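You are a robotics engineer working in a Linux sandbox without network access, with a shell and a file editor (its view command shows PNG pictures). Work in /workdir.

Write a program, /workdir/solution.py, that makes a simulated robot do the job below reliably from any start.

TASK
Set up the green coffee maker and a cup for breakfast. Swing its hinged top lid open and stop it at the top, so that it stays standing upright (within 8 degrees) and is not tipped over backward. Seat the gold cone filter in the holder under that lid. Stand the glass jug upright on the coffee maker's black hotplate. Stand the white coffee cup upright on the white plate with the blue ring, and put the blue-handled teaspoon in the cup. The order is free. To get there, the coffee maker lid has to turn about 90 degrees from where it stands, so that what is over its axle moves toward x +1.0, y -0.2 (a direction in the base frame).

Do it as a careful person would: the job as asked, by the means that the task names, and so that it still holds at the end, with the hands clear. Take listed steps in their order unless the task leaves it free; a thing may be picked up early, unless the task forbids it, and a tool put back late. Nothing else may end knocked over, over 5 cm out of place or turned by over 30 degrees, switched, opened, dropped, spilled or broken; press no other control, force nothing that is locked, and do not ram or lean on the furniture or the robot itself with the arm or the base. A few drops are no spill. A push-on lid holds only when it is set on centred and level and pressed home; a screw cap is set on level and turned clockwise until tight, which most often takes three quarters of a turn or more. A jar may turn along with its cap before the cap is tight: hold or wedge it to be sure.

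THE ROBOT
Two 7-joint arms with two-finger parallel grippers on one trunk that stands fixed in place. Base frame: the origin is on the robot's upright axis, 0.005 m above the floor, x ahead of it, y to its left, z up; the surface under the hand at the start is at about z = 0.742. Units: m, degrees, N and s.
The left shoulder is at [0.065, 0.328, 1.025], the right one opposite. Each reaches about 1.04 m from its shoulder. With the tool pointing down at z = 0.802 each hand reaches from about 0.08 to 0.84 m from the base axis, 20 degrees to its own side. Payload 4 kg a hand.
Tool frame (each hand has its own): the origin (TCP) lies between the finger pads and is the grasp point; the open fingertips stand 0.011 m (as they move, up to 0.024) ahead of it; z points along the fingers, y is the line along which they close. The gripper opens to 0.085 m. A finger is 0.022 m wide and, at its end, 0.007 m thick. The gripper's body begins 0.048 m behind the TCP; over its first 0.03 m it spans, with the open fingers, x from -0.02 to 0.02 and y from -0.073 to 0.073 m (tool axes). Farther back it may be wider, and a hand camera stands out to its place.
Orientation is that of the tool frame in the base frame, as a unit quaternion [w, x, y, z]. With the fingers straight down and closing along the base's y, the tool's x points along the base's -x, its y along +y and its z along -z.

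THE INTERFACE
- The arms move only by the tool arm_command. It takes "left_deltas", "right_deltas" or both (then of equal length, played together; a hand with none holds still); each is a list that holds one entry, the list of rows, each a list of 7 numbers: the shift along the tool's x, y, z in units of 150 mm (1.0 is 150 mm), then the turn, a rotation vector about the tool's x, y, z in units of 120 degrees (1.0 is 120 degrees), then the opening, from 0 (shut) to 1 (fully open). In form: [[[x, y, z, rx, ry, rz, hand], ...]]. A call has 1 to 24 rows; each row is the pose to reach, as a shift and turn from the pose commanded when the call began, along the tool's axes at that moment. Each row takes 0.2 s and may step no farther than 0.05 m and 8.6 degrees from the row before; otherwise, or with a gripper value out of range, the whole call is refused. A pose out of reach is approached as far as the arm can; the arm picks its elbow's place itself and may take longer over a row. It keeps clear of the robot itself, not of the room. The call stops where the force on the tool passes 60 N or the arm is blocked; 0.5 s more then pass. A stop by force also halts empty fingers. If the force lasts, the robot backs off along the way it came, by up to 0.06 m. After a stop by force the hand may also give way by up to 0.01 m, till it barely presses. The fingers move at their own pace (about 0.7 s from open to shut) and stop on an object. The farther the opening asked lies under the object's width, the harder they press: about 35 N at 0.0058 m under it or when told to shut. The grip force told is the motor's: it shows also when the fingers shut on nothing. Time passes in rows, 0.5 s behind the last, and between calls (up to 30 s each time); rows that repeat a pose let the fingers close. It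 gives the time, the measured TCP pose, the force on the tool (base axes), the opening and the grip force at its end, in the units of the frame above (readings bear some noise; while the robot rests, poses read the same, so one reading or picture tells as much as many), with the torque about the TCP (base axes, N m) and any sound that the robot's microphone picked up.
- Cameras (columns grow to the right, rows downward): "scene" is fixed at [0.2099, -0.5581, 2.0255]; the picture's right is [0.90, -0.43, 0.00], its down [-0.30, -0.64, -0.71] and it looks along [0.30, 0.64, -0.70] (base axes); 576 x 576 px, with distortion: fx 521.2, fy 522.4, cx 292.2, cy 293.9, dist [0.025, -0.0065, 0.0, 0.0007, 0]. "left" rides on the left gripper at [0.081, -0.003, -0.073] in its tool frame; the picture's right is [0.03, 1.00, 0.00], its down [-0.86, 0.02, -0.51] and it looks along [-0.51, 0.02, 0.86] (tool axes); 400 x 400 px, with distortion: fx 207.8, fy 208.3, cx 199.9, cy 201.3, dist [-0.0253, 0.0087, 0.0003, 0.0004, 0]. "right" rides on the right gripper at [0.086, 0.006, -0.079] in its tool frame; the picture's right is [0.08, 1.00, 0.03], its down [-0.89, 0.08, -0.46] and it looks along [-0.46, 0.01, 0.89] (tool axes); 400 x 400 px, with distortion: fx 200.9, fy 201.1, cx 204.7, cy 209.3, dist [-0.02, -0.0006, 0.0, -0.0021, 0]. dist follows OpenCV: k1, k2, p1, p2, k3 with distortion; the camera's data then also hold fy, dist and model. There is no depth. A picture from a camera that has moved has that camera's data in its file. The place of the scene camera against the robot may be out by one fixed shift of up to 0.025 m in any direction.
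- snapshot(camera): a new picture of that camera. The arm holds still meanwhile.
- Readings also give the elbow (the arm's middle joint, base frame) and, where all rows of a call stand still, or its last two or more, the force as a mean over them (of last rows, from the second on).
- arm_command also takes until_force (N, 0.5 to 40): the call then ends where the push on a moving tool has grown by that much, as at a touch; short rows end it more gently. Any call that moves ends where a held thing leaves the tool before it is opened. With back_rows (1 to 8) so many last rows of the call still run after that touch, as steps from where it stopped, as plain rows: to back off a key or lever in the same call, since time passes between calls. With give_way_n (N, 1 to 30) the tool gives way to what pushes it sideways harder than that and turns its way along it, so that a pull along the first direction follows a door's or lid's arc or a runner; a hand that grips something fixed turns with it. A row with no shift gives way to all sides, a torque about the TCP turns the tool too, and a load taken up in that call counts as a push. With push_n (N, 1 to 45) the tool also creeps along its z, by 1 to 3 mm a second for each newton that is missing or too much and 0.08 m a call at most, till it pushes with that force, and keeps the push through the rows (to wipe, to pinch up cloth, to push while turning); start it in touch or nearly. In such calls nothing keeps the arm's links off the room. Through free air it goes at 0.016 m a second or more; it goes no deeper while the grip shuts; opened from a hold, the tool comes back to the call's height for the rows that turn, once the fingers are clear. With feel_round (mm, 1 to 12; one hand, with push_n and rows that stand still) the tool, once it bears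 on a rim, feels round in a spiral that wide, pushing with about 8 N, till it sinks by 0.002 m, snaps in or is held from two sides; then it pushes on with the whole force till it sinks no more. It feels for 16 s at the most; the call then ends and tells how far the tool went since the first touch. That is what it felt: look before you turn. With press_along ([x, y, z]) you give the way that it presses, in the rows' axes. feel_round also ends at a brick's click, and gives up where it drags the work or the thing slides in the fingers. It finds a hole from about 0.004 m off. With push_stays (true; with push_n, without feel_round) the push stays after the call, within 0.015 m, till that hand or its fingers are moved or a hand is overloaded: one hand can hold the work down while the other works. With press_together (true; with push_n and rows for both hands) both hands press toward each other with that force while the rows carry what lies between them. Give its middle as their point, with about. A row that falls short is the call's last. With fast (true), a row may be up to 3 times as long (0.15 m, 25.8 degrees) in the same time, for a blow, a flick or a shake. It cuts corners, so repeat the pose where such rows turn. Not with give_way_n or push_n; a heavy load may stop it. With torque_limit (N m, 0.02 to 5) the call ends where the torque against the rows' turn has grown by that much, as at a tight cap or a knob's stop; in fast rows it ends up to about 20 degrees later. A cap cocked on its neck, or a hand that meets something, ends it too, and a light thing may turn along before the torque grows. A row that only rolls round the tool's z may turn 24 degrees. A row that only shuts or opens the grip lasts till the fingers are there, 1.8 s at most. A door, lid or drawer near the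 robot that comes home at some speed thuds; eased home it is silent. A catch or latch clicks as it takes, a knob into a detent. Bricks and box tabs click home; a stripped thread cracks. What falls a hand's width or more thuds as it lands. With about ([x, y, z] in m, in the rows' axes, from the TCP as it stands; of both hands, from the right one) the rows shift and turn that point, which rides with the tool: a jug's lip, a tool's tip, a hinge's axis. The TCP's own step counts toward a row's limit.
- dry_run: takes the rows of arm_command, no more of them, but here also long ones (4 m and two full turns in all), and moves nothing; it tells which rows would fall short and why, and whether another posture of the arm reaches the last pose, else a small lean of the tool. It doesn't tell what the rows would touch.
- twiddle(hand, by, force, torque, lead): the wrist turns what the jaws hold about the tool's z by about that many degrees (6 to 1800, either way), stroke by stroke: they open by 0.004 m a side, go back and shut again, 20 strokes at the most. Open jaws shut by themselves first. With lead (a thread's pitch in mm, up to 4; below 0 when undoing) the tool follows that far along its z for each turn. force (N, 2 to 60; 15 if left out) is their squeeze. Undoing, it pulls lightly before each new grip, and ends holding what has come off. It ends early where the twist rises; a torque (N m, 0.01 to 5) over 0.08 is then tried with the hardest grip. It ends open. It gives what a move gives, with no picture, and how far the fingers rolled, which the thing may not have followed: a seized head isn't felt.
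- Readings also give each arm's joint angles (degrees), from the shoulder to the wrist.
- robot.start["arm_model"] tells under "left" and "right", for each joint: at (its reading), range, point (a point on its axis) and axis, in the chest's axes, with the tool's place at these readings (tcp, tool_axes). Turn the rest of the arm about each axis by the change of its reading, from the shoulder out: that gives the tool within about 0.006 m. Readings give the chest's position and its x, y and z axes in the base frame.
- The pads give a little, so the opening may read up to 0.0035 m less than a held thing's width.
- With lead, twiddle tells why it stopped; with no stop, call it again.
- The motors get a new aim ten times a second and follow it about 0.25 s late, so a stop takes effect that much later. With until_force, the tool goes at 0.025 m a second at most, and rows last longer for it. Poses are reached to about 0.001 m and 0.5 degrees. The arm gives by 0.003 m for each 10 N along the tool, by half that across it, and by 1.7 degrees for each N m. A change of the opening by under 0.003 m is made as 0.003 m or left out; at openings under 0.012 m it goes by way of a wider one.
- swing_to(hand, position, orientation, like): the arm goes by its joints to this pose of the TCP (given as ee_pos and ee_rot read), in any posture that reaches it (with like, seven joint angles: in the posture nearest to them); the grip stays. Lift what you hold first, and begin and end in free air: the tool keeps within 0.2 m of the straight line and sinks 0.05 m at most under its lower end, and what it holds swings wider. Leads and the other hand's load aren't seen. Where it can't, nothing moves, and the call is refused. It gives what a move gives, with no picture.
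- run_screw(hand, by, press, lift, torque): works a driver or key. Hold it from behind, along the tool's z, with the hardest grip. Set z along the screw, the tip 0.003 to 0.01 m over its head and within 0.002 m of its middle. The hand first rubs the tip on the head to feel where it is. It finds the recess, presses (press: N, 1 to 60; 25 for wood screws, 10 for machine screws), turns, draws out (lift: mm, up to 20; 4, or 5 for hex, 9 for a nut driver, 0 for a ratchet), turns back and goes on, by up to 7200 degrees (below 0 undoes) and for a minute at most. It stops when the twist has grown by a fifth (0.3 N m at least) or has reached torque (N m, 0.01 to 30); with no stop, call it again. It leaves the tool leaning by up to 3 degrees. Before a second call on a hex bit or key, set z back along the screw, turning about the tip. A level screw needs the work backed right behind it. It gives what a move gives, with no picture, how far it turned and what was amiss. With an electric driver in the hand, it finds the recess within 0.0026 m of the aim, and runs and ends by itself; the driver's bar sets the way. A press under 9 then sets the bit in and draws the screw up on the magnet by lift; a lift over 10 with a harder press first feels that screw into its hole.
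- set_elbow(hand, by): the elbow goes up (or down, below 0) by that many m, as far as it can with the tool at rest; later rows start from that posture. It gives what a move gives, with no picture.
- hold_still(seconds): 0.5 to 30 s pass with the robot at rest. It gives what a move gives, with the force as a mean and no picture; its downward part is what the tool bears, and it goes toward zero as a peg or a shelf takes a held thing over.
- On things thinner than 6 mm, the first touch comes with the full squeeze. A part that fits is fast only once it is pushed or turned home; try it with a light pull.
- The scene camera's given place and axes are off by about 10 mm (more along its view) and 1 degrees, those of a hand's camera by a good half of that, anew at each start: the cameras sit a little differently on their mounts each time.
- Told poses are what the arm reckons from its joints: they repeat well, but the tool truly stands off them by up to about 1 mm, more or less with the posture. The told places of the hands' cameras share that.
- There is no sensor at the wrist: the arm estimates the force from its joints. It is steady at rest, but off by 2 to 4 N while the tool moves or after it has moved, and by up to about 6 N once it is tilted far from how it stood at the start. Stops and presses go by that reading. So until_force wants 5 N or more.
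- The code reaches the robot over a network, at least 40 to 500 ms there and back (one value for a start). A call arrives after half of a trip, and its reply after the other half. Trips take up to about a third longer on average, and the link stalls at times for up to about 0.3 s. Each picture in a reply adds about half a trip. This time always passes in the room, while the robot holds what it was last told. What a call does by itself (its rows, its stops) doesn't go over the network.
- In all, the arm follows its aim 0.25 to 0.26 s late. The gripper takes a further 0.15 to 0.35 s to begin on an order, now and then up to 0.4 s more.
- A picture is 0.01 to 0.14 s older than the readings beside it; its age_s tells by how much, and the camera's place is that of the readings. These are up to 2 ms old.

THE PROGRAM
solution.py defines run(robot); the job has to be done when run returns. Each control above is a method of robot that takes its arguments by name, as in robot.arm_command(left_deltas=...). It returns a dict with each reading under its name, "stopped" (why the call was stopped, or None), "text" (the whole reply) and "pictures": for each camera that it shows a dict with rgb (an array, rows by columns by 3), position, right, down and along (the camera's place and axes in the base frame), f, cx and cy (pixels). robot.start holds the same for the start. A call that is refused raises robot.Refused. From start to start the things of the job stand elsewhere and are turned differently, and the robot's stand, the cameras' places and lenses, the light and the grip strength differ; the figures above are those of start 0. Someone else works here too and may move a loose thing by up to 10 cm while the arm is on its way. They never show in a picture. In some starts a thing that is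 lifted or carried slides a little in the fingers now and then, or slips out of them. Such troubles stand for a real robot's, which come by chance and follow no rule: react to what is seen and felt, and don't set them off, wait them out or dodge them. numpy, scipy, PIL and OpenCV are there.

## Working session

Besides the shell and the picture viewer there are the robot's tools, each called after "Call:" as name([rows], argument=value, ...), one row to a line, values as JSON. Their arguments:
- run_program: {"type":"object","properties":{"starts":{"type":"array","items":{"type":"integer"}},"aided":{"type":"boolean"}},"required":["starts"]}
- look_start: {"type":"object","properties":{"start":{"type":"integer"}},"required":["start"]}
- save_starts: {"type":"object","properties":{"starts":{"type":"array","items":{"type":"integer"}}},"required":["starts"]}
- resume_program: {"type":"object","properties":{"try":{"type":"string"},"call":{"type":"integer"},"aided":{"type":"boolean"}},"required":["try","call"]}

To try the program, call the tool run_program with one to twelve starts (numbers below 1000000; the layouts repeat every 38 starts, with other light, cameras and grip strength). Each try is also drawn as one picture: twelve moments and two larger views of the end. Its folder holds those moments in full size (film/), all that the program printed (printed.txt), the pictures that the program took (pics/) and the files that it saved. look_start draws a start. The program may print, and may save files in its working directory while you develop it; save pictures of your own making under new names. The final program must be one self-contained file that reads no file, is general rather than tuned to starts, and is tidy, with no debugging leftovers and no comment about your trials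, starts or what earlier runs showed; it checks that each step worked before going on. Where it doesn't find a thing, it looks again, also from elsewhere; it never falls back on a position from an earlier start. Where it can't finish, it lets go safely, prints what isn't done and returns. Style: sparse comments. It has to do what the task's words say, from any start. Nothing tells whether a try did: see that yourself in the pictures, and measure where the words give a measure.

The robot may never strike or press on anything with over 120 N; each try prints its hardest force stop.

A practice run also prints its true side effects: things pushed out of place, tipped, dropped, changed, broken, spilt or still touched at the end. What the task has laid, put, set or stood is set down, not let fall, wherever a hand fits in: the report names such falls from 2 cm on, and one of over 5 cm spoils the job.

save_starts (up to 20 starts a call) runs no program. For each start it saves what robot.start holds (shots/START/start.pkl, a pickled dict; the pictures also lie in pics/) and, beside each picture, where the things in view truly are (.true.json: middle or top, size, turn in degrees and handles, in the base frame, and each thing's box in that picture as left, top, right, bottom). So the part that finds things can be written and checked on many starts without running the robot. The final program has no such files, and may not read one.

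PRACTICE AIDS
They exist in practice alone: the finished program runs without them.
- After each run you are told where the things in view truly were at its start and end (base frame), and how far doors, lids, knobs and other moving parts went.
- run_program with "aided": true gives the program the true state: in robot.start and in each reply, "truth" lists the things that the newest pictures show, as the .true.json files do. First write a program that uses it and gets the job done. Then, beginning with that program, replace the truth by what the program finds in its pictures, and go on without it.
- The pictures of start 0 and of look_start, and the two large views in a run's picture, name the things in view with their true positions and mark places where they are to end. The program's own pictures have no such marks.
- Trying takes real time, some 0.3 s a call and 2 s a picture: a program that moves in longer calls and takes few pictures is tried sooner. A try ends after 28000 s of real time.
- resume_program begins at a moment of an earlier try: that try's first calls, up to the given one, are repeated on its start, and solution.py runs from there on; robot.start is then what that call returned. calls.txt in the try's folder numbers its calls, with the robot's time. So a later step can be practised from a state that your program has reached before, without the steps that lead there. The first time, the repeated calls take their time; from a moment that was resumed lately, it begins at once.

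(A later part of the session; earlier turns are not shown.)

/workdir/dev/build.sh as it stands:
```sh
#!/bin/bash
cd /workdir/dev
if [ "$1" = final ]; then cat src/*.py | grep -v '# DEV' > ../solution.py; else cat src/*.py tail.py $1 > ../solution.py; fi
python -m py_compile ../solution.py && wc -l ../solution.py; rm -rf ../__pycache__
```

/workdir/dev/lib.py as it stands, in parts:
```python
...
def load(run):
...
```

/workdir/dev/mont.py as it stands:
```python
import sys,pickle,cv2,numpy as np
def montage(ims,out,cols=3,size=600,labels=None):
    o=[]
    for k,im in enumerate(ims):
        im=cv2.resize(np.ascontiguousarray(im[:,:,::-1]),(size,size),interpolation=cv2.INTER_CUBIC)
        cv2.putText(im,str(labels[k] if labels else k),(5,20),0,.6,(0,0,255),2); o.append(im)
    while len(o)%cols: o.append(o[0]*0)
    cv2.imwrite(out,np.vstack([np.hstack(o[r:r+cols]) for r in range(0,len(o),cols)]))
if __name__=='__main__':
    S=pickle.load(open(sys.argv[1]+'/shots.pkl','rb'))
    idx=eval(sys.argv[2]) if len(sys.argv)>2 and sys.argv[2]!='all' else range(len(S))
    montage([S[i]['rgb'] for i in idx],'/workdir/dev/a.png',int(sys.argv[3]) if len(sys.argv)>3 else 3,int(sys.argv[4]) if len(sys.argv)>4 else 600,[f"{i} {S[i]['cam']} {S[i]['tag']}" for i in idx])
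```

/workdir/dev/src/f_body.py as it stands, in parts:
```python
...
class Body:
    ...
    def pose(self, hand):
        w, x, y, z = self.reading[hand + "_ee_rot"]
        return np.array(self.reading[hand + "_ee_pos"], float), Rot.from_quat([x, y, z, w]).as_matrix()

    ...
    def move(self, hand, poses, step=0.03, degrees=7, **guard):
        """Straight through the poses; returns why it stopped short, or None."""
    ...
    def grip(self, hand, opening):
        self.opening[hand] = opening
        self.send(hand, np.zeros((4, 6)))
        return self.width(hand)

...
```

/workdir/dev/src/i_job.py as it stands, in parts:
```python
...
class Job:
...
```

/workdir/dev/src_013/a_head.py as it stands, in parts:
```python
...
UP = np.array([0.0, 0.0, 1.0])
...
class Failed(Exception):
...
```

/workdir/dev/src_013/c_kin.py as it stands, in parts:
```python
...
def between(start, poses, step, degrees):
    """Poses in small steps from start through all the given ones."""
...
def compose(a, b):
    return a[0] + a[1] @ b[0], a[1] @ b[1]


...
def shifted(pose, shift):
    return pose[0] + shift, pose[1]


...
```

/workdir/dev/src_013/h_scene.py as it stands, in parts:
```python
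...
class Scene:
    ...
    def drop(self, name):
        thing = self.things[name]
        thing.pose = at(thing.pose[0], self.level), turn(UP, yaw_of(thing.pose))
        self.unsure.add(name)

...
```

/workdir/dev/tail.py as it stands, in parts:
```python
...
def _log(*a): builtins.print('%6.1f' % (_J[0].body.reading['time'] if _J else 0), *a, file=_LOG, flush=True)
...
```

```bash
cd /workdir/runs && for f in $(grep -l "slipped" */log.txt); do echo $f; grep -B7 "slipped" $f | grep "grip\|move" | cut -c1-130; done 2>/dev/null | head -60; grep -il "slip\|left the tool" */printed.txt
```

```text
013_start27/log.txt
  76.8  move l [0.4415, 0.3172, 1.0209] off 0.3 F [0.5, 2.5, -2.3] w 0.0504 7  
  79.9  grip l 0 0.022 
  80.8  move l [0.4402, 0.3167, 1.0326] off 0.9 F [0.3, 2.0, -6.6] w 0.022   
  82.4  move l [0.4181, 0.2815, 1.0331] off 0.7 F [1.4, 1.5, -6.1] w 0.022   
  83.8  move l [0.4177, 0.2808, 1.0626] off 1.0 F [0.2, 1.3, -4.2] w 0.0   the held thing left the tool; the comma 
  86.1  grip l 0.05 0.0497 
014_start24/log.txt
 191.3  move l [0.3784, -0.1894, 1.0243] off 1.0 F [-0.5, 2.1, 1.5] w 0.0403 7  
 193.1  move l [0.3958, -0.1921, 1.0073] off 0.7 F [-0.3, 1.4, 1.2] w 0.0399 7  
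 195.3  grip l 0 0.0061 
 196.7  move l [0.3965, -0.1906, 1.0883] off 49.6 F [0.5, 1.9, 0.2] w 0.0   the held thing left the tool; the comma 
 198.7  grip l 0.04 0.0399 
014_start49/log.txt
 283.7  move r [0.7211, -0.1395, 0.9263] off 3.5 F [-0.5, -1.2, 3.2] w 0.026 7  
 284.5  move r [0.7212, -0.1395, 0.9263] off 2.5 F [0.1, -0.8, 1.6] w 0.026   
 286.6  grip r 0 0.0109 
 287.6  move r [0.7211, -0.1402, 0.9551] off 1.7 F [0.7, -0.4, -1.3] w 0.0048   
 289.6  grip r 0.026 0.026 
 321.5  move r [0.7171, -0.1338, 0.9265] off 3.7 F [0.6, 0.7, 2.0] w 0.026 7  the force on the tool changed by as muc 
 322.3  move r [0.7173, -0.1343, 0.9285] off 0.7 F [1.2, 0.0, 0.3] w 0.026   
 324.4  grip r 0 0.0109 
 325.4  move r [0.7174, -0.136, 0.9583] off 0.4 F [1.2, -0.4, -1.2] w 0.0109   
 327.1  move r [0.6364, -0.1026, 1.0074] off 79.9 F [0.6, -0.3, -1.3] w 0.0   the held thing left the tool; the comma 
 329.1  grip r 0.026 0.026 
013_start27/printed.txt
014_start24/printed.txt
014_start49/printed.txt
```

```bash
cd /workdir/dev && cat > drop.py <<'E'

# ---- development: lets each thing fall once, to exercise the recovery
_lead = Job.lead; _DROPS = {'jug': .9, 'filter': .45, 'cup': .95, 'spoon': .9}
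def _droplead(s, poses, step, **g):
    n = s.plan.name
    if step == 0.02 and n in _DROPS and s.plan.route.onto:
        path = between(s.things[n].pose, poses, 0.005, 5)
        k = int(np.random.default_rng().uniform(.2, _DROPS.pop(n)) * len(path))
        s.body.move(s.plan.hand, [compose(p, s.plan.grip) for p in path[k % 3:k + 1:3]], 0.02)
        s.things[n].pose = path[k]
        _log('DROP', n, np.round(path[k][0] - UP * s.scene.level, 3), k / len(path))
        s.body.grip(s.plan.hand, s.plan.width + 0.005); s.body.move(s.plan.hand, [shifted(s.body.pose(s.plan.hand), UP * .01)])
        s.trail = []; s.scene.drop(n); s.body.grip(s.plan.hand, s.plan.opening)
        raise Failed('dropped for the test')
    return _lead(s, poses, step, **g)
Job.lead = _droplead
E
./build.sh drop.py
```

```text
1616 ../solution.py
```

Call:
run_program(starts=[15,17,19,22,23,26], aided=true)

```text
start 15: the program ran to its end; ended at 882 s after 572 calls; force stops 0; side effects: coffee filter was dropped, not set down; picture: runs/015_start15/film.png
truly, at the start (base frame, m): coffee maker lid middle [0.675, 0.019, 1.213], turned to -0.0 degrees (shut 0.0, open 100.0); coffee filter middle [0.429, -0.193, 0.954], turned 71.0 degrees; coffee jug middle [0.448, 0.17, 0.969], turned -2.0 degrees; coffee maker hotplate top [0.626, 0.027, 0.93], turned -99.0 degrees; coffee cup middle [0.612, -0.132, 0.926], turned -85.0 degrees; side plate middle [0.398, -0.012, 0.91], turned 178.0 degrees; teaspoon middle [0.653, -0.222, 0.903], turned 12.0 degrees; coffee cup1 top [0.611, -0.119, 0.903], turned -85.0 degrees; hob plus key middle [0.406, 0.37, 0.872], slid to -0.0 (shut 0.0, open 0.002); hob minus key middle [0.41, 0.42, 0.872], slid to -0.0 (shut 0.0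, open 0.002); small front ring key middle [0.419, 0.508, 0.872], slid to -0.0 (shut 0.0, open 0.002); large back ring key middle [0.425, 0.57, 0.872], slid to -0.0 (shut 0.0, open 0.002); oven temperature dial middle [0.342, 0.412, 0.768], turned to 0.0 degrees (shut 0.0, open 300.0); small back ring key middle [0.431, 0.632, 0.872], slid to -0.0 (shut 0.0, open 0.002); coffee maker switch middle [0.539, -0.011, 0.915], turned to -10.0 degrees (shut -10.0, open 10.0); tap spout middle [0.686, -0.589, 0.992], turned to 0.0 degrees (shut -20.0, open 75.0)
truly, at the end (base frame, m): coffee maker lid middle [0.805, -0.003, 1.343], turned to 89.7 degrees (shut 0.0, open 100.0); coffee filter middle [0.508, -0.168, 0.943], turned 122.0 degrees; coffee jug middle [0.612, 0.048, 0.999], turned 126.0 degrees; coffee maker hotplate top [0.626, 0.027, 0.93], turned -99.0 degrees; coffee cup middle [0.592, -0.092, 0.926], turned 1.0 degrees; side plate middle [0.398, -0.012, 0.91], turned 178.0 degrees; teaspoon middle [0.653, -0.222, 0.903], turned 12.0 degrees; coffee cup1 top [0.579, -0.093, 0.903], turned 1.0 degrees; hob plus key middle [0.406, 0.37, 0.872], slid to -0.0 (shut 0.0, open 0.002); hob minus key middle [0.41, 0.42, 0.872], slid to -0.0 (shut 0.0, open 0.002); small front ring key middle [0.419, 0.508, 0.872], slid to -0.0 (shut 0.0, open 0.002)
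truly, parts that move: coffee maker lid turns from 0 (shut) to 100 (open) degrees: -0 at the start, -0 to 89.7 on the way, 89.7 at the end; hob plus key slides from 0 (shut) to 2 (open) mm: -0 at the start, -0 to -0 on the way, -0 at the end; hob minus key slides from 0 (shut) to 2 (open) mm: -0 at the start, -0 to -0 on the way, -0 at the end; small front ring key slides from 0 (shut) to 2 (open) mm: -0 at the start, -0 to -0 on the way, -0 at the end; large back ring key slides from 0 (shut) to 2 (open) mm: -0 at the start, -0 to -0 on the way, -0 at the end; oven temperature dial turns from 0 (shut) to 300 (open) degrees: 0 at the start, 0 to 0 on the way, 0 at the end; small back ring key slides from 0 (shut) to 2 (open) mm: -0 at the start, -0 to -0 on the way, -0 at the end; coffee maker switch turns from -10 (shut) to 10 (open) degrees: -10 at the start, -10 to -10 on the way, -10 at the end
103 jug: dropped for the test
216 filter: dropped for the test
242 filter: the fingers close to 0.006 m instead of 0.011 m
270 filter: it is no longer as it was
445 filter: it is no longer as it was
469 filter: it is no longer as it was
516 filter: it does not go into its place
672 cup: it is no longer as it was
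714 filter: the fingers close to 0.006 m instead of 0.011 m
744 filter: it is no longer as it was
752 filter: no hand can take it from where it is
882 Not done: the filter is to sit in its holder; the cup is to stand on the plate; the spoon is to be in the cup

start 17: the program ran to its end; ended at 1182 s after 628 calls; force stops 0; side effects: coffee cup1 tipped; picture: runs/015_start17/film.png
truly, at the start (base frame, m): coffee maker lid middle [0.689, 0.093, 1.211], turned to -0.0 degrees (shut 0.0, open 100.0); coffee filter middle [0.436, -0.149, 0.952], turned -4.0 degrees; coffee jug middle [0.45, 0.211, 0.967], turned 3.0 degrees; coffee maker hotplate top [0.64, 0.095, 0.928], turned -94.0 degrees; coffee cup middle [0.684, -0.086, 0.927], turned -104.0 degrees; side plate middle [0.451, 0.036, 0.909], turned -99.0 degrees; teaspoon middle [0.611, -0.124, 0.902], turned -64.0 degrees; coffee cup1 top [0.687, -0.072, 0.902], turned -104.0 degrees; hob plus key middle [0.385, 0.414, 0.87], slid to -0.0 (shut 0.0, open 0.002); hob minus key middle [0.384, 0.464, 0.87], slid to -0.0 (shut 0.0, open 0.002); small front ring key middle [0.384, 0.553, 0.87], slid to -0.0 (shut 0.0, open 0.002); large back ring key middle [0.383, 0.615, 0.87], slid to -0.0 (shut 0.0, open 0.002); oven temperature dial middle [0.317, 0.449, 0.766], turned to 0.0 degrees (shut 0.0, open 300.0); coffee maker switch middle [0.557, 0.048, 0.913], turned to -10.0 degrees (shut -10.0, open 10.0); small back ring key middle [0.383, 0.677, 0.87], slid to -0.0 (shut 0.0, open 0.002); coffee maker middle [0.689, 0.092, 1.05], turned -94.0 degrees
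truly, at the end (base frame, m): coffee maker lid middle [0.821, 0.084, 1.342], turned to 89.9 degrees (shut 0.0, open 100.0); coffee filter middle [0.643, 0.096, 1.144], turned -15.0 degrees; coffee jug middle [0.623, 0.114, 0.998], turned 132.0 degrees; coffee maker hotplate top [0.64, 0.095, 0.928], turned -94.0 degrees; coffee cup middle [0.553, -0.058, 0.922], turned -83.0 degrees; side plate middle [0.451, 0.037, 0.909], turned -99.0 degrees; teaspoon middle [0.611, -0.124, 0.902], turned -64.0 degrees; coffee cup1 top [0.573, -0.038, 0.918], turned -83.0 degrees; hob plus key middle [0.385, 0.414, 0.87], slid to -0.0 (shut 0.0, open 0.002); hob minus key middle [0.384, 0.464, 0.87], slid to -0.0 (shut 0.0, open 0.002); small front ring key middle [0.384, 0.553, 0.87], slid to -0.0 (shut 0.0, open 0.002)
truly, parts that move: coffee maker lid turns from 0 (shut) to 100 (open) degrees: -0 at the start, -0 to 89.9 on the way, 89.9 at the end; hob plus key slides from 0 (shut) to 2 (open) mm: -0 at the start, -0 to -0 on the way, -0 at the end; hob minus key slides from 0 (shut) to 2 (open) mm: -0 at the start, -0 to -0 on the way, -0 at the end; small front ring key slides from 0 (shut) to 2 (open) mm: -0 at the start, -0 to -0 on the way, -0 at the end; large back ring key slides from 0 (shut) to 2 (open) mm: -0 at the start, -0 to -0 on the way, -0 at the end; oven temperature dial turns from 0 (shut) to 300 (open) degrees: 0 at the start, 0 to 0 on the way, 0 at the end; coffee maker switch turns from -10 (shut) to 10 (open) degrees: -10 at the start, -10 to -10 on the way, -10 at the end; small back ring key slides from 0 (shut) to 2 (open) mm: -0 at the start, -0 to -0 on the way, -0 at the end
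116 jug: dropped for the test
247 filter: dropped for the test
336 cup: dropped for the test
434 cup: the cup is not made out
531 cup: the cup is not made out
629 cup: the cup is not made out
724 cup: the cup is not made out
811 REFUSED [ 51. -15.  34. 129.   8. -22.   5.] [ 42.   5.  24. 128.  10. -53.  -9.]
822 cup: the cup is not made out
912 cup: the cup is not made out
1000 cup: the cup is not made out
1081 REFUSED [ 82. -28.  63. 121.  -3.   7.  30.] [106. -48.  68. 134.   6. -31.  38.]
1091 cup: the cup is not made out
1181 Not done: the cup is to stand on the plate; the spoon is to be in the cup

start 19: the program ran to its end; ended at 454 s after 266 calls; force stops 0; side effects: none; picture: runs/015_start19/film.png
truly, at the start (base frame, m): coffee maker lid middle [0.674, 0.011, 1.204], turned to -0.0 degrees (shut 0.0, open 100.0); coffee filter middle [0.458, -0.217, 0.945], turned -116.0 degrees; coffee jug middle [0.448, 0.154, 0.961], turned -13.0 degrees; coffee maker hotplate top [0.625, 0.018, 0.921], turned -99.0 degrees; coffee cup middle [0.683, -0.173, 0.917], turned 31.0 degrees; side plate middle [0.398, -0.038, 0.901], turned -83.0 degrees; teaspoon middle [0.601, -0.261, 0.895], turned 8.0 degrees; coffee cup1 top [0.671, -0.18, 0.895], turned 31.0 degrees; hob plus key middle [0.399, 0.357, 0.863], slid to -0.0 (shut 0.0, open 0.002); hob minus key middle [0.403, 0.407, 0.863], slid to -0.0 (shut 0.0, open 0.002); small front ring key middle [0.41, 0.496, 0.863], slid to -0.0 (shut 0.0, open 0.002); large back ring key middle [0.415, 0.558, 0.863], slid to -0.0 (shut 0.0, open 0.002); oven temperature dial middle [0.334, 0.398, 0.759], turned to 0.0 degrees (shut 0.0, open 300.0); small back ring key middle [0.419, 0.619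, 0.863], slid to -0.0 (shut 0.0, open 0.002); washing-up liquid cap middle [0.772, -0.273, 1.073], turned -47.0 degrees; coffee maker switch middle [0.538, -0.022, 0.907], turned to -10.0 degrees (shut -10.0, open 10.0)
truly, at the end (base frame, m): coffee maker lid middle [0.804, -0.009, 1.335], turned to 89.5 degrees (shut 0.0, open 100.0); coffee filter middle [0.594, -0.214, 0.935], turned -64.0 degrees; filter holder top [0.621, 0.019, 1.083], turned -99.0 degrees; coffee jug middle [0.608, 0.038, 0.991], turned 128.0 degrees; coffee maker hotplate top [0.625, 0.018, 0.921], turned -99.0 degrees; coffee cup middle [0.671, -0.164, 0.917], turned 67.0 degrees; side plate middle [0.398, -0.038, 0.901], turned -83.0 degrees; teaspoon middle [0.601, -0.261, 0.895], turned 8.0 degrees; coffee cup1 top [0.666, -0.177, 0.895], turned 67.0 degrees; hob plus key middle [0.399, 0.357, 0.863], slid to -0.0 (shut 0.0, open 0.002); hob minus key middle [0.403, 0.407, 0.863], slid to -0.0 (shut 0.0, open 0.002); small front ring key middle [0.41, 0.496, 0.863], slid to -0.0 (shut 0.0, open 0.002); large back ring key middle [0.415, 0.558, 0.863], slid to -0.0 (shut 0.0, open 0.002)
truly, parts that move: coffee maker lid turns from 0 (shut) to 100 (open) degrees: -0 at the start, -0 to 89.5 on the way, 89.5 at the end; hob plus key slides from 0 (shut) to 2 (open) mm: -0 at the start, -0 to -0 on the way, -0 at the end; hob minus key slides from 0 (shut) to 2 (open) mm: -0 at the start, -0 to -0 on the way, -0 at the end; small front ring key slides from 0 (shut) to 2 (open) mm: -0 at the start, -0 to -0 on the way, -0 at the end; large back ring key slides from 0 (shut) to 2 (open) mm: -0 at the start, -0 to -0 on the way, -0 at the end; oven temperature dial turns from 0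 (shut) to 300 (open) degrees: 0 at the start, 0 to 0 on the way, 0 at the end; small back ring key slides from 0 (shut) to 2 (open) mm: -0 at the start, -0 to -0 on the way, -0 at the end; coffee maker switch turns from -10 (shut) to 10 (open) degrees: -10 at the start, -10 to -10 on the way, -10 at the end
122 jug: dropped for the test
247 filter: dropped for the test
251 filter: no hand can take it from where it is
251 filter: no hand can take it from where it is
285 cup: there is no way on from here
390 filter: no hand can take it from where it is
390 filter: no hand can take it from where it is
390 filter: no hand can take it from where it is
390 cup: no hand can take it from where it is
390 cup: no hand can take it from where it is
390 cup: no hand can take it from where it is
390 filter: no hand can take it from where it is
390 filter: no hand can take it from where it is
390 filter: no hand can take it from where it is
390 cup: no hand can take it from where it is
390 cup: no hand can take it from where it is
390 cup: no hand can take it from where it is
390 Not done: the filter is to sit in its holder; the cup is to stand on the plate; the spoon is to be in the cup

start 22: the program ran to its end; ended at 1041 s after 525 calls; force stops 0; side effects: coffee jug tipped; coffee jug is still touched; picture: runs/015_start22/film.png
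truly, at the start (base frame, m): coffee maker lid middle [0.639, 0.142, 1.22], turned to -0.0 degrees (shut 0.0, open 100.0); coffee filter middle [0.438, -0.101, 0.961], turned 76.0 degrees; coffee jug middle [0.346, 0.277, 0.976], turned 36.0 degrees; coffee maker hotplate top [0.589, 0.141, 0.937], turned -89.0 degrees; coffee cup middle [0.621, -0.031, 0.933], turned -91.0 degrees; side plate middle [0.399, 0.077, 0.917], turned -74.0 degrees; teaspoon middle [0.625, -0.142, 0.911], turned 10.0 degrees; coffee cup1 top [0.621, -0.018, 0.911], turned -91.0 degrees; hob plus key middle [0.309, 0.437, 0.879], slid to -0.0 (shut 0.0, open 0.002); hob minus key middle [0.305, 0.487, 0.879], slid to -0.0 (shut 0.0, open 0.002); coffee maker switch middle [0.511, 0.087, 0.922], turned to -10.0 degrees (shut -10.0, open 10.0); small front ring key middle [0.296, 0.575, 0.879], slid to -0.0 (shut 0.0, open 0.002); coffee maker middle [0.638, 0.142, 1.059], turned -89.0 degrees; large back ring key middle [0.291, 0.637, 0.879], slid to -0.0 (shut 0.0, open 0.002); oven temperature dial middle [0.239, 0.467, 0.775], turned to 0.0 degrees (shut 0.0, open 300.0); tap spout middle [0.762, -0.454, 0.999], turned to 0.0 degrees (shut -20.0, open 75.0)
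truly, at the end (base frame, m): coffee maker lid middle [0.771, 0.145, 1.351], turned to 89.5 degrees (shut 0.0, open 100.0); coffee filter middle [0.588, 0.142, 1.153], turned 75.0 degrees; coffee jug middle [0.18, 0.44, 0.811], turned 15.0 degrees; coffee maker hotplate top [0.589, 0.141, 0.937], turned -89.0 degrees; coffee cup middle [0.398, 0.065, 0.94], turned -96.0 degrees; side plate middle [0.399, 0.077, 0.917], turned -74.0 degrees; teaspoon middle [0.377, 0.091, 0.968], turned -31.0 degrees; coffee cup1 top [0.399, 0.077, 0.918], turned -96.0 degrees; hob plus key middle [0.309, 0.437, 0.879], slid to -0.0 (shut 0.0, open 0.002); hob minus key middle [0.305, 0.487, 0.879], slid to -0.0 (shut 0.0, open 0.002); small front ring key middle [0.296, 0.575, 0.879], slid to -0.0 (shut 0.0, open 0.002)
truly, parts that move: coffee maker lid turns from 0 (shut) to 100 (open) degrees: -0 at the start, -0 to 89.5 on the way, 89.5 at the end; hob plus key slides from 0 (shut) to 2 (open) mm: -0 at the start, -0 to -0 on the way, -0 at the end; hob minus key slides from 0 (shut) to 2 (open) mm: -0 at the start, -0 to -0 on the way, -0 at the end; coffee maker switch turns from -10 (shut) to 10 (open) degrees: -10 at the start, -10 to -10 on the way, -10 at the end; small front ring key slides from 0 (shut) to 2 (open) mm: -0 at the start, -0 to -0 on the way, -0 at the end; large back ring key slides from 0 (shut) to 2 (open) mm: -0 at the start, -0 to -0 on the way, -0 at the end; oven temperature dial turns from 0 (shut) to 300 (open) degrees: 0 at the start, 0 to 0 on the way, 0 at the end; tap spout turns from -20 (shut) to 75 (open) degrees: 0 at the start, 0 to 0 on the way, 0 at the end
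74 jug: the jug has been moved
105 jug: the fingers meet something on the way
136 jug: the fingers meet something on the way
229 filter: dropped for the test
325 cup: dropped for the test
406 spoon: dropped for the test
545 jug: dropped for the test
636 jug: the jug is not made out
735 jug: the jug is not made out
833 jug: the jug is not made out
936 jug: the jug is not made out
1039 Not done: the jug is to stand on the hotplate

start 23: the program ran to its end; ended at 501 s after 318 calls; force stops 0; side effects: none; picture: runs/015_start23/film.png
truly, at the start (base frame, m): coffee maker lid middle [0.652, 0.155, 1.205], turned to -0.0 degrees (shut 0.0, open 100.0); coffee filter middle [0.427, -0.106, 0.946], turned -101.0 degrees; coffee jug middle [0.395, 0.257, 0.961], turned -13.0 degrees; coffee maker hotplate top [0.603, 0.153, 0.922], turned -89.0 degrees; coffee cup middle [0.636, -0.007, 0.92], turned -11.0 degrees; side plate middle [0.377, 0.082, 0.903], turned 20.0 degrees; teaspoon middle [0.59, -0.093, 0.896], turned -2.0 degrees; coffee cup1 top [0.622, -0.004, 0.896], turned -11.0 degrees; hob plus key middle [0.323, 0.449, 0.864], slid to -0.0 (shut 0.0, open 0.002); hob minus key middle [0.318, 0.499, 0.864], slid to -0.0 (shut 0.0, open 0.002); coffee maker switch middle [0.524, 0.1, 0.907], turned to -10.0 degrees (shut -10.0, open 10.0); small front ring key middle [0.31, 0.588, 0.864], slid to -0.0 (shut 0.0, open 0.002); coffee maker middle [0.652, 0.154, 1.044], turned -89.0 degrees; oven temperature dial middle [0.252, 0.479, 0.76], turned to 0.0 degrees (shut 0.0, open 300.0); large back ring key middle [0.305, 0.65, 0.864], slid to -0.0 (shut 0.0, open 0.002); tap spout middle [0.775, -0.442, 0.984], turned to 0.0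 degrees (shut -20.0, open 75.0)
truly, at the end (base frame, m): coffee maker lid middle [0.785, 0.157, 1.335], turned to 89.8 degrees (shut 0.0, open 100.0); coffee filter middle [0.528, -0.066, 0.936], turned -62.0 degrees; coffee jug middle [0.589, 0.175, 0.991], turned 121.0 degrees; coffee maker hotplate top [0.603, 0.153, 0.922], turned -89.0 degrees; coffee cup middle [0.391, 0.081, 0.929], turned -11.0 degrees; side plate middle [0.377, 0.082, 0.903], turned 20.0 degrees; teaspoon middle [0.59, -0.096, 0.896], turned 1.0 degrees; coffee cup1 top [0.377, 0.084, 0.905], turned -11.0 degrees; hob plus key middle [0.323, 0.449, 0.864], slid to -0.0 (shut 0.0, open 0.002); hob minus key middle [0.318, 0.499, 0.864], slid to -0.0 (shut 0.0, open 0.002)
truly, parts that move: coffee maker lid turns from 0 (shut) to 100 (open) degrees: -0 at the start, -0 to 89.8 on the way, 89.8 at the end; hob plus key slides from 0 (shut) to 2 (open) mm: -0 at the start, -0 to -0 on the way, -0 at the end; hob minus key slides from 0 (shut) to 2 (open) mm: -0 at the start, -0 to -0 on the way, -0 at the end; coffee maker switch turns from -10 (shut) to 10 (open) degrees: -10 at the start, -10 to -10 on the way, -10 at the end; small front ring key slides from 0 (shut) to 2 (open) mm: -0 at the start, -0 to -0 on the way, -0 at the end; oven temperature dial turns from 0 (shut) to 300 (open) degrees: 0 at the start, 0 to 0 on the way, 0 at the end; large back ring key slides from 0 (shut) to 2 (open) mm: -0 at the start, -0 to -0 on the way, -0 at the end; tap spout turns from -20 (shut) to 75 (open) degrees: 0 at the start, 0 to 0 on the way, 0 at the end
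80 jug: the jug has been moved
154 jug: dropped for the test
237 filter: dropped for the test
243 filter: no hand can take it from where it is
243 filter: no hand can take it from where it is
327 cup: dropped for the test
379 spoon: no hand can take it from where it is
379 spoon: no hand can take it from where it is
379 spoon: no hand can take it from where it is
459 filter: no hand can take it from where it is
459 filter: no hand can take it from where it is
459 filter: no hand can take it from where it is
459 spoon: no hand can take it from where it is
459 spoon: no hand can take it from where it is
459 spoon: no hand can take it from where it is
459 filter: no hand can take it from where it is
459 filter: no hand can take it from where it is
459 filter: no hand can take it from where it is
459 spoon: no hand can take it from where it is
459 spoon: no hand can take it from where it is
459 spoon: no hand can take it from where it is
459 Not done: the filter is to sit in its holder; the spoon is to be in the cup

start 26: the program ran to its end; ended at 590 s after 362 calls; force stops 0; side effects: none; picture: runs/015_start26/film.png
truly, at the start (base frame, m): coffee maker lid middle [0.7, 0.093, 1.206], turned to -0.0 degrees (shut 0.0, open 100.0); coffee filter middle [0.485, -0.171, 0.947], turned 100.0 degrees; coffee jug middle [0.449, 0.243, 0.963], turned 99.0 degrees; coffee maker hotplate top [0.651, 0.094, 0.923], turned -91.0 degrees; coffee cup middle [0.652, -0.057, 0.92], turned -161.0 degrees; side plate middle [0.438, 0.019, 0.904], turned -69.0 degrees; teaspoon middle [0.725, -0.17, 0.897], turned 176.0 degrees; coffee cup1 top [0.664, -0.053, 0.897], turned -161.0 degrees; hob plus key middle [0.385, 0.402, 0.865], slid to -0.0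 (shut 0.0, open 0.002); hob minus key middle [0.383, 0.452, 0.865], slid to -0.0 (shut 0.0, open 0.002); small front ring key middle [0.379, 0.541, 0.865], slid to -0.0 (shut 0.0, open 0.002); large back ring key middle [0.376, 0.603, 0.865], slid to -0.0 (shut 0.0, open 0.002); oven temperature dial middle [0.316, 0.435, 0.761], turned to 0.0 degrees (shut 0.0, open 300.0); coffee maker switch middle [0.57, 0.044, 0.909], turned to -10.0 degrees (shut -10.0, open 10.0)
truly, at the end (base frame, m): coffee maker lid middle [0.832, 0.089, 1.337], turned to 89.5 degrees (shut 0.0, open 100.0); coffee filter middle [0.649, 0.094, 1.139], turned 151.0 degrees; coffee jug middle [0.637, 0.114, 0.993], turned 119.0 degrees; coffee maker hotplate top [0.651, 0.094, 0.923], turned -91.0 degrees; coffee cup middle [0.429, 0.015, 0.929], turned -163.0 degrees; side plate middle [0.438, 0.019, 0.904], turned -69.0 degrees; teaspoon middle [0.47, 0.026, 0.958], turned -165.0 degrees; coffee cup1 top [0.442, 0.019, 0.905], turned -163.0 degrees; hob plus key middle [0.385, 0.402, 0.865], slid to -0.0 (shut 0.0, open 0.002); hob minus key middle [0.383, 0.452, 0.865], slid to -0.0 (shut 0.0, open 0.002)
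truly, parts that move: coffee maker lid turns from 0 (shut) to 100 (open) degrees: -0 at the start, -0 to 89.5 on the way, 89.5 at the end; hob plus key slides from 0 (shut) to 2 (open) mm: -0 at the start, -0 to -0 on the way, -0 at the end; hob minus key slides from 0 (shut) to 2 (open) mm: -0 at the start, -0 to -0 on the way, -0 at the end; small front ring key slides from 0 (shut) to 2 (open) mm: -0 at the start, -0 to -0 on the way, -0 at the end; large back ring key slides from 0 (shut) to 2 (open) mm: -0 at the start, -0 to -0 on the way, -0 at the end; oven temperature dial turns from 0 (shut) to 300 (open) degrees: 0 at the start, 0 to 0 on the way, 0 at the end; coffee maker switch turns from -10 (shut) to 10 (open) degrees: -10 at the start, -10 to -10 on the way, -10 at the end; tap spout turns from -20 (shut) to 75 (open) degrees: 0 at the start, 0 to 0 on the way, 0 at the end
77 jug: dropped for the test
180 filter: the filter has been moved
211 filter: dropped for the test
237 filter: the fingers close to 0.006 m instead of 0.011 m
276 cup: dropped for the test
294 cup: it is no longer as it was
311 cup: it is no longer as it was
342 filter: the fingers close to 0.006 m instead of 0.011 m
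372 filter: the fingers close to 0.006 m instead of 0.011 m
490 spoon: dropped for the test
589 All done.
```

```bash
cd /workdir/runs && for s in 15 17 19 22 23 26; do echo "== $s"; grep "DROP\|TRUE\|!!" 015_start$s/log.txt | grep -v "no hand\|not made out\|dropped for" | cut -c1-120 | sed 's/coffee //; s/  */ /g'; done; cd ../dev; cat > last.py <<'E'
import sys,pickle,cv2,numpy as np
from mont import montage
ims=[];lab=[]
for a in sys.argv[1:]:
    r,_,t=a.partition('@'); S=pickle.load(open('/workdir/runs/'+r+'/shots.pkl','rb'))
    c=[(k,s) for k,s in enumerate(S) if s['cam']=='scene' and (not t or float(s['tag'])>=float(t))]; k,s=c[0 if t else -1]
    ims.append(s['rgb'][276:576,130:430]); lab.append(f"{r} {k} t{s['tag']}")
montage(ims,'a.png',3,480,lab)
E
python last.py 015_start15 015_start17 015_start19 015_start22 015_start23 015_start26@215
```

```text
== 15
 72.2 TRUE jug [0.413, 0.193, 0.982] 115.0 0 0.912
 82.3 TRUE jug [0.414, 0.195, 0.969] 116.0 0 0.9
 98.7 DROP jug [0.489 0.186 0.012] 0.41025641025641024
 107.7 TRUE jug [0.474, 0.207, 0.969] 124.0 0 0.9
 124.3 TRUE jug [0.527, 0.164, 1.01] 126.0 0 0.94
 142.9 TRUE jug [0.612, 0.048, 0.999] 126.0 0 0.93
 211.1 DROP filter [ 0.463 -0.154 0.208] 0.41284403669724773
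 219.1 TRUE filter [0.508, -0.115, 0.944] 125.0 70 0.852
 242.1 !! filter: the fingers close to 0.006 m instead of 0.011 m
 250.6 TRUE filter [0.5, -0.13, 0.944] 117.0 70 0.847
 269.6 !! filter: it is no longer as it was
 311.4 TRUE cup [0.626, -0.117, 0.938] 1.0 1 0.911
 323.7 TRUE cup [0.624, -0.121, 0.926] 2.0 0 0.9
 352.0 TRUE cup [0.617, -0.108, 0.938] 62.0 0 0.911
 368.5 TRUE cup [0.617, -0.109, 0.926] 63.0 0 0.9
 409.3 TRUE cup [0.625, -0.122, 0.938] 1.0 3 0.91
 431.3 TRUE cup [0.625, -0.121, 0.926] 1.0 0 0.9
 445.0 !! filter: it is no longer as it was
 469.2 !! filter: it is no longer as it was
 505.2 TRUE filter [0.489, -0.149, 0.957] 101.0 10 0.89
 515.6 !! filter: it does not go into its place
 541.9 TRUE filter [0.498, -0.131, 0.944] 115.0 70 0.847
 575.9 TRUE cup [0.606, -0.107, 0.938] 115.0 1 0.911
 591.2 TRUE cup [0.608, -0.117, 0.926] 122.0 0 0.9
 620.6 TRUE cup [0.629, -0.129, 0.939] -1.0 2 0.911
 642.5 TRUE cup [0.629, -0.13, 0.926] -1.0 0 0.9
 672.2 !! cup: it is no longer as it was
 713.6 !! filter: the fingers close to 0.006 m instead of 0.011 m
 728.2 TRUE filter [0.491, -0.149, 0.944] 119.0 70 0.844
 743.5 TRUE filter [0.504, -0.163, 0.944] 122.0 71 0.85
 743.5 !! filter: it is no longer as it was
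 752.4 TRUE filter [0.511, -0.173, 0.944] 122.0 70 0.862
 779.1 TRUE cup [0.604, -0.089, 0.938] -2.0 3 0.911
 792.0 TRUE cup [0.597, -0.092, 0.926] -1.0 0 0.9
 812.6 TRUE filter [0.508, -0.168, 0.943] 122.0 71 0.856
 819.0 TRUE cup [0.591, -0.1, 0.936] -57.0 3 0.907
 835.4 TRUE cup [0.588, -0.103, 0.926] -62.0 0 0.9
 867.2 TRUE cup [0.597, -0.09, 0.938] 0.0 1 0.911
 882.1 TRUE cup [0.592, -0.092, 0.926] 1.0 0 0.9
 882.1 !! Not done: the filter is to sit in its holder; the cup is to stand on the plate; the spoon is to be in the cup
== 17
 81.6 TRUE jug [0.414, 0.232, 0.979] 115.0 0 0.909
 93.5 TRUE jug [0.415, 0.233, 0.968] 116.0 0 0.898
 111.2 DROP jug [0.483 0.234 0.012] 0.38461538461538464
 120.5 TRUE jug [0.461, 0.261, 0.968] 123.0 0 0.898
 139.3 TRUE jug [0.525, 0.222, 1.009] 132.0 0 0.939
 161.1 TRUE jug [0.623, 0.114, 0.998] 132.0 0 0.928
 242.0 DROP filter [ 0.467 -0.112 0.193] 0.3783783783783784
 258.8 TRUE filter [0.548, -0.115, 0.952] -4.0 0 0.898
 287.2 TRUE filter [0.64, 0.095, 1.283] -15.0 3 1.225
 307.8 TRUE filter [0.643, 0.096, 1.144] -15.0 0 1.09
 331.5 DROP cup [ 0.591 -0.029 0.038] 0.4666666666666667
 344.4 TRUE cup [0.553, -0.058, 0.922] -83.0 65 0.861
 810.9 !! REFUSED [ 51. -15. 34. 129. 8. -22. 5.] [ 42. 5. 24. 128. 10. -53. -9.]
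1080.7 !! REFUSED [ 82. -28. 63. 121. -3. 7. 30.] [106. -48. 68. 134. 6. -31. 38.]
1181.3 !! Not done: the cup is to stand on the plate; the spoon is to be in the cup
== 19
 80.6 TRUE jug [0.413, 0.183, 0.973] 115.0 0 0.902
 92.2 TRUE jug [0.413, 0.182, 0.961] 115.0 0 0.891
 116.3 DROP jug [0.501 0.177 0.026] 0.5789473684210527
 126.4 TRUE jug [0.488, 0.196, 0.961] 127.0 0 0.891
 145.3 TRUE jug [0.52, 0.152, 1.002] 128.0 0 0.932
 167.6 TRUE jug [0.608, 0.038, 0.991] 128.0 0 0.921
 242.2 DROP filter [ 0.489 -0.173 0.218] 0.4392523364485981
 251.3 TRUE filter [0.594, -0.214, 0.935] -64.0 72 0.835
 285.2 TRUE cup [0.684, -0.18, 0.929] 1.0 3 0.901
 285.2 !! cup: there is no way on from here
 300.3 TRUE cup [0.682, -0.171, 0.917] 31.0 0 0.891
 329.0 TRUE cup [0.683, -0.177, 0.93] 2.0 3 0.902
 344.5 TRUE cup [0.684, -0.176, 0.917] 2.0 0 0.891
 374.4 TRUE cup [0.676, -0.162, 0.93] 66.0 4 0.901
 390.4 TRUE cup [0.671, -0.164, 0.917] 67.0 0 0.891
 390.4 !! Not done: the filter is to sit in its holder; the cup is to stand on the plate; the spoon is to be in the cup
== 22
 74.3 TRUE jug [0.397, 0.242, 0.977] 32.0 0 0.907
 74.3 !! jug: the jug has been moved
 105.2 !! jug: the fingers meet something on the way
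 135.8 !! jug: the fingers meet something on the way
 223.4 DROP filter [ 0.438 -0.099 0.12 ] 0.2222222222222222
 235.6 TRUE filter [0.442, -0.076, 0.961] 77.0 0 0.907
 264.0 TRUE filter [0.584, 0.13, 1.286] 75.0 15 1.216
 288.2 TRUE filter [0.588, 0.142, 1.153] 75.0 0 1.099
 319.2 DROP cup [0.469 0.048 0.036] 0.7068965517241379
 334.1 TRUE cup [0.577, -0.005, 0.933] -96.0 0 0.907
 358.9 TRUE cup [0.397, 0.064, 0.968] -97.0 0 0.942
 374.9 TRUE cup [0.397, 0.065, 0.94] -96.0 0 0.915
 401.3 DROP spoon [ 0.521 -0.04 0.099] 0.475
 414.4 TRUE teaspoon [0.48, -0.046, 0.911] -26.0 0 0.907
 446.0 TRUE teaspoon [0.376, 0.09, 1.04] -32.0 65 0.981
 468.9 TRUE teaspoon [0.377, 0.091, 0.968] -31.0 55 0.914
 496.6 TRUE jug [0.364, 0.252, 0.988] 115.0 0 0.918
 516.1 TRUE jug [0.365, 0.253, 0.977] 115.0 0 0.907
 539.0 DROP jug [0.442 0.281 0.036] 0.6486486486486487
 549.1 TRUE jug [0.18, 0.44, 0.81] 15.0 103 0.698
1038.8 !! Not done: the jug is to stand on the hotplate
== 23
 79.8 TRUE jug [0.43, 0.243, 0.961] -14.0 0 0.892
 79.8 !! jug: the jug has been moved
 113.4 TRUE jug [0.39, 0.271, 0.97] 116.0 5 0.896
 132.9 TRUE jug [0.389, 0.265, 0.961] 123.0 0 0.892
 149.4 DROP jug [0.46 0.216 0.041] 0.88
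 158.4 TRUE jug [0.423, 0.283, 0.965] 122.0 33 0.859
 232.3 DROP filter [ 0.431 -0.101 0.138] 0.25225225225225223
 243.3 TRUE filter [0.528, -0.066, 0.936] -62.0 70 0.837
 243.3 TRUE teaspoon [0.59, -0.096, 0.896] 1.0 0 0.892
 285.9 TRUE cup [0.603, 0.033, 0.932] -6.0 3 0.901
 302.4 TRUE cup [0.603, 0.031, 0.92] -7.0 0 0.892
 322.1 DROP cup [0.492 0.056 0.038] 0.5192307692307693
 333.6 TRUE cup [0.508, 0.048, 0.921] -16.0 19 0.877
 361.1 TRUE cup [0.39, 0.08, 0.953] -12.0 8 0.917
 379.2 TRUE cup [0.391, 0.081, 0.929] -11.0 0 0.9
 407.7 TRUE jug [0.433, 0.275, 0.974] 115.0 2 0.901
 421.5 TRUE jug [0.433, 0.273, 0.961] 115.0 0 0.892
 439.6 TRUE jug [0.456, 0.233, 1.002] 121.0 0 0.932
 458.9 TRUE jug [0.589, 0.175, 0.991] 121.0 0 0.922
 458.9 !! Not done: the filter is to sit in its holder; the spoon is to be in the cup
== 26
 72.3 DROP jug [0.469 0.181 0.036] 0.5333333333333333
 82.9 TRUE jug [0.455, 0.2, 0.963] 121.0 0 0.893
 102.1 TRUE jug [0.507, 0.178, 1.003] 120.0 0 0.933
 120.7 TRUE jug [0.637, 0.114, 0.993] 119.0 0 0.923
 180.1 TRUE filter [0.53, -0.131, 0.947] 99.0 0 0.893
 180.1 !! filter: the filter has been moved
 206.2 DROP filter [ 0.538 -0.117 0.166] 0.3269230769230769
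 217.0 TRUE filter [0.614, -0.246, 0.939] 36.0 71 0.84
 236.7 !! filter: the fingers close to 0.006 m instead of 0.011 m
 243.6 TRUE filter [0.606, -0.229, 0.939] 51.0 71 0.84
 271.4 DROP cup [0.471 0.009 0.037] 0.8571428571428571
 285.8 TRUE cup [0.457, 0.012, 0.929] -160.0 0 0.902
 294.2 !! cup: it is no longer as it was
 310.9 !! cup: it is no longer as it was
 341.7 !! filter: the fingers close to 0.006 m instead of 0.011 m
 349.4 TRUE filter [0.591, -0.225, 0.939] 65.0 71 0.84
 371.5 !! filter: the fingers close to 0.006 m instead of 0.011 m
 384.2 TRUE filter [0.571, -0.216, 0.94] 79.0 67 0.839
 408.4 TRUE filter [0.549, -0.198, 0.952] 100.0 14 0.88
 421.5 TRUE filter [0.551, -0.188, 0.947] 113.0 0 0.893
 443.8 TRUE cup [0.426, 0.015, 0.964] -163.0 0 0.937
 460.8 TRUE cup [0.429, 0.015, 0.929] -163.0 0 0.902
 485.7 DROP spoon [ 0.571 -0.066 0.112] 0.6266666666666667
 499.2 TRUE teaspoon [0.587, -0.07, 0.897] -171.0 0 0.893
 524.8 TRUE teaspoon [0.469, 0.026, 1.036] -164.0 65 0.974
 543.0 TRUE teaspoon [0.47, 0.026, 0.958] -165.0 55 0.901
 569.6 TRUE filter [0.65, 0.095, 1.275] 150.0 0 1.22
 589.1 TRUE filter [0.649, 0.094, 1.139] 151.0 0 1.085
 589.1 !! All done.
```

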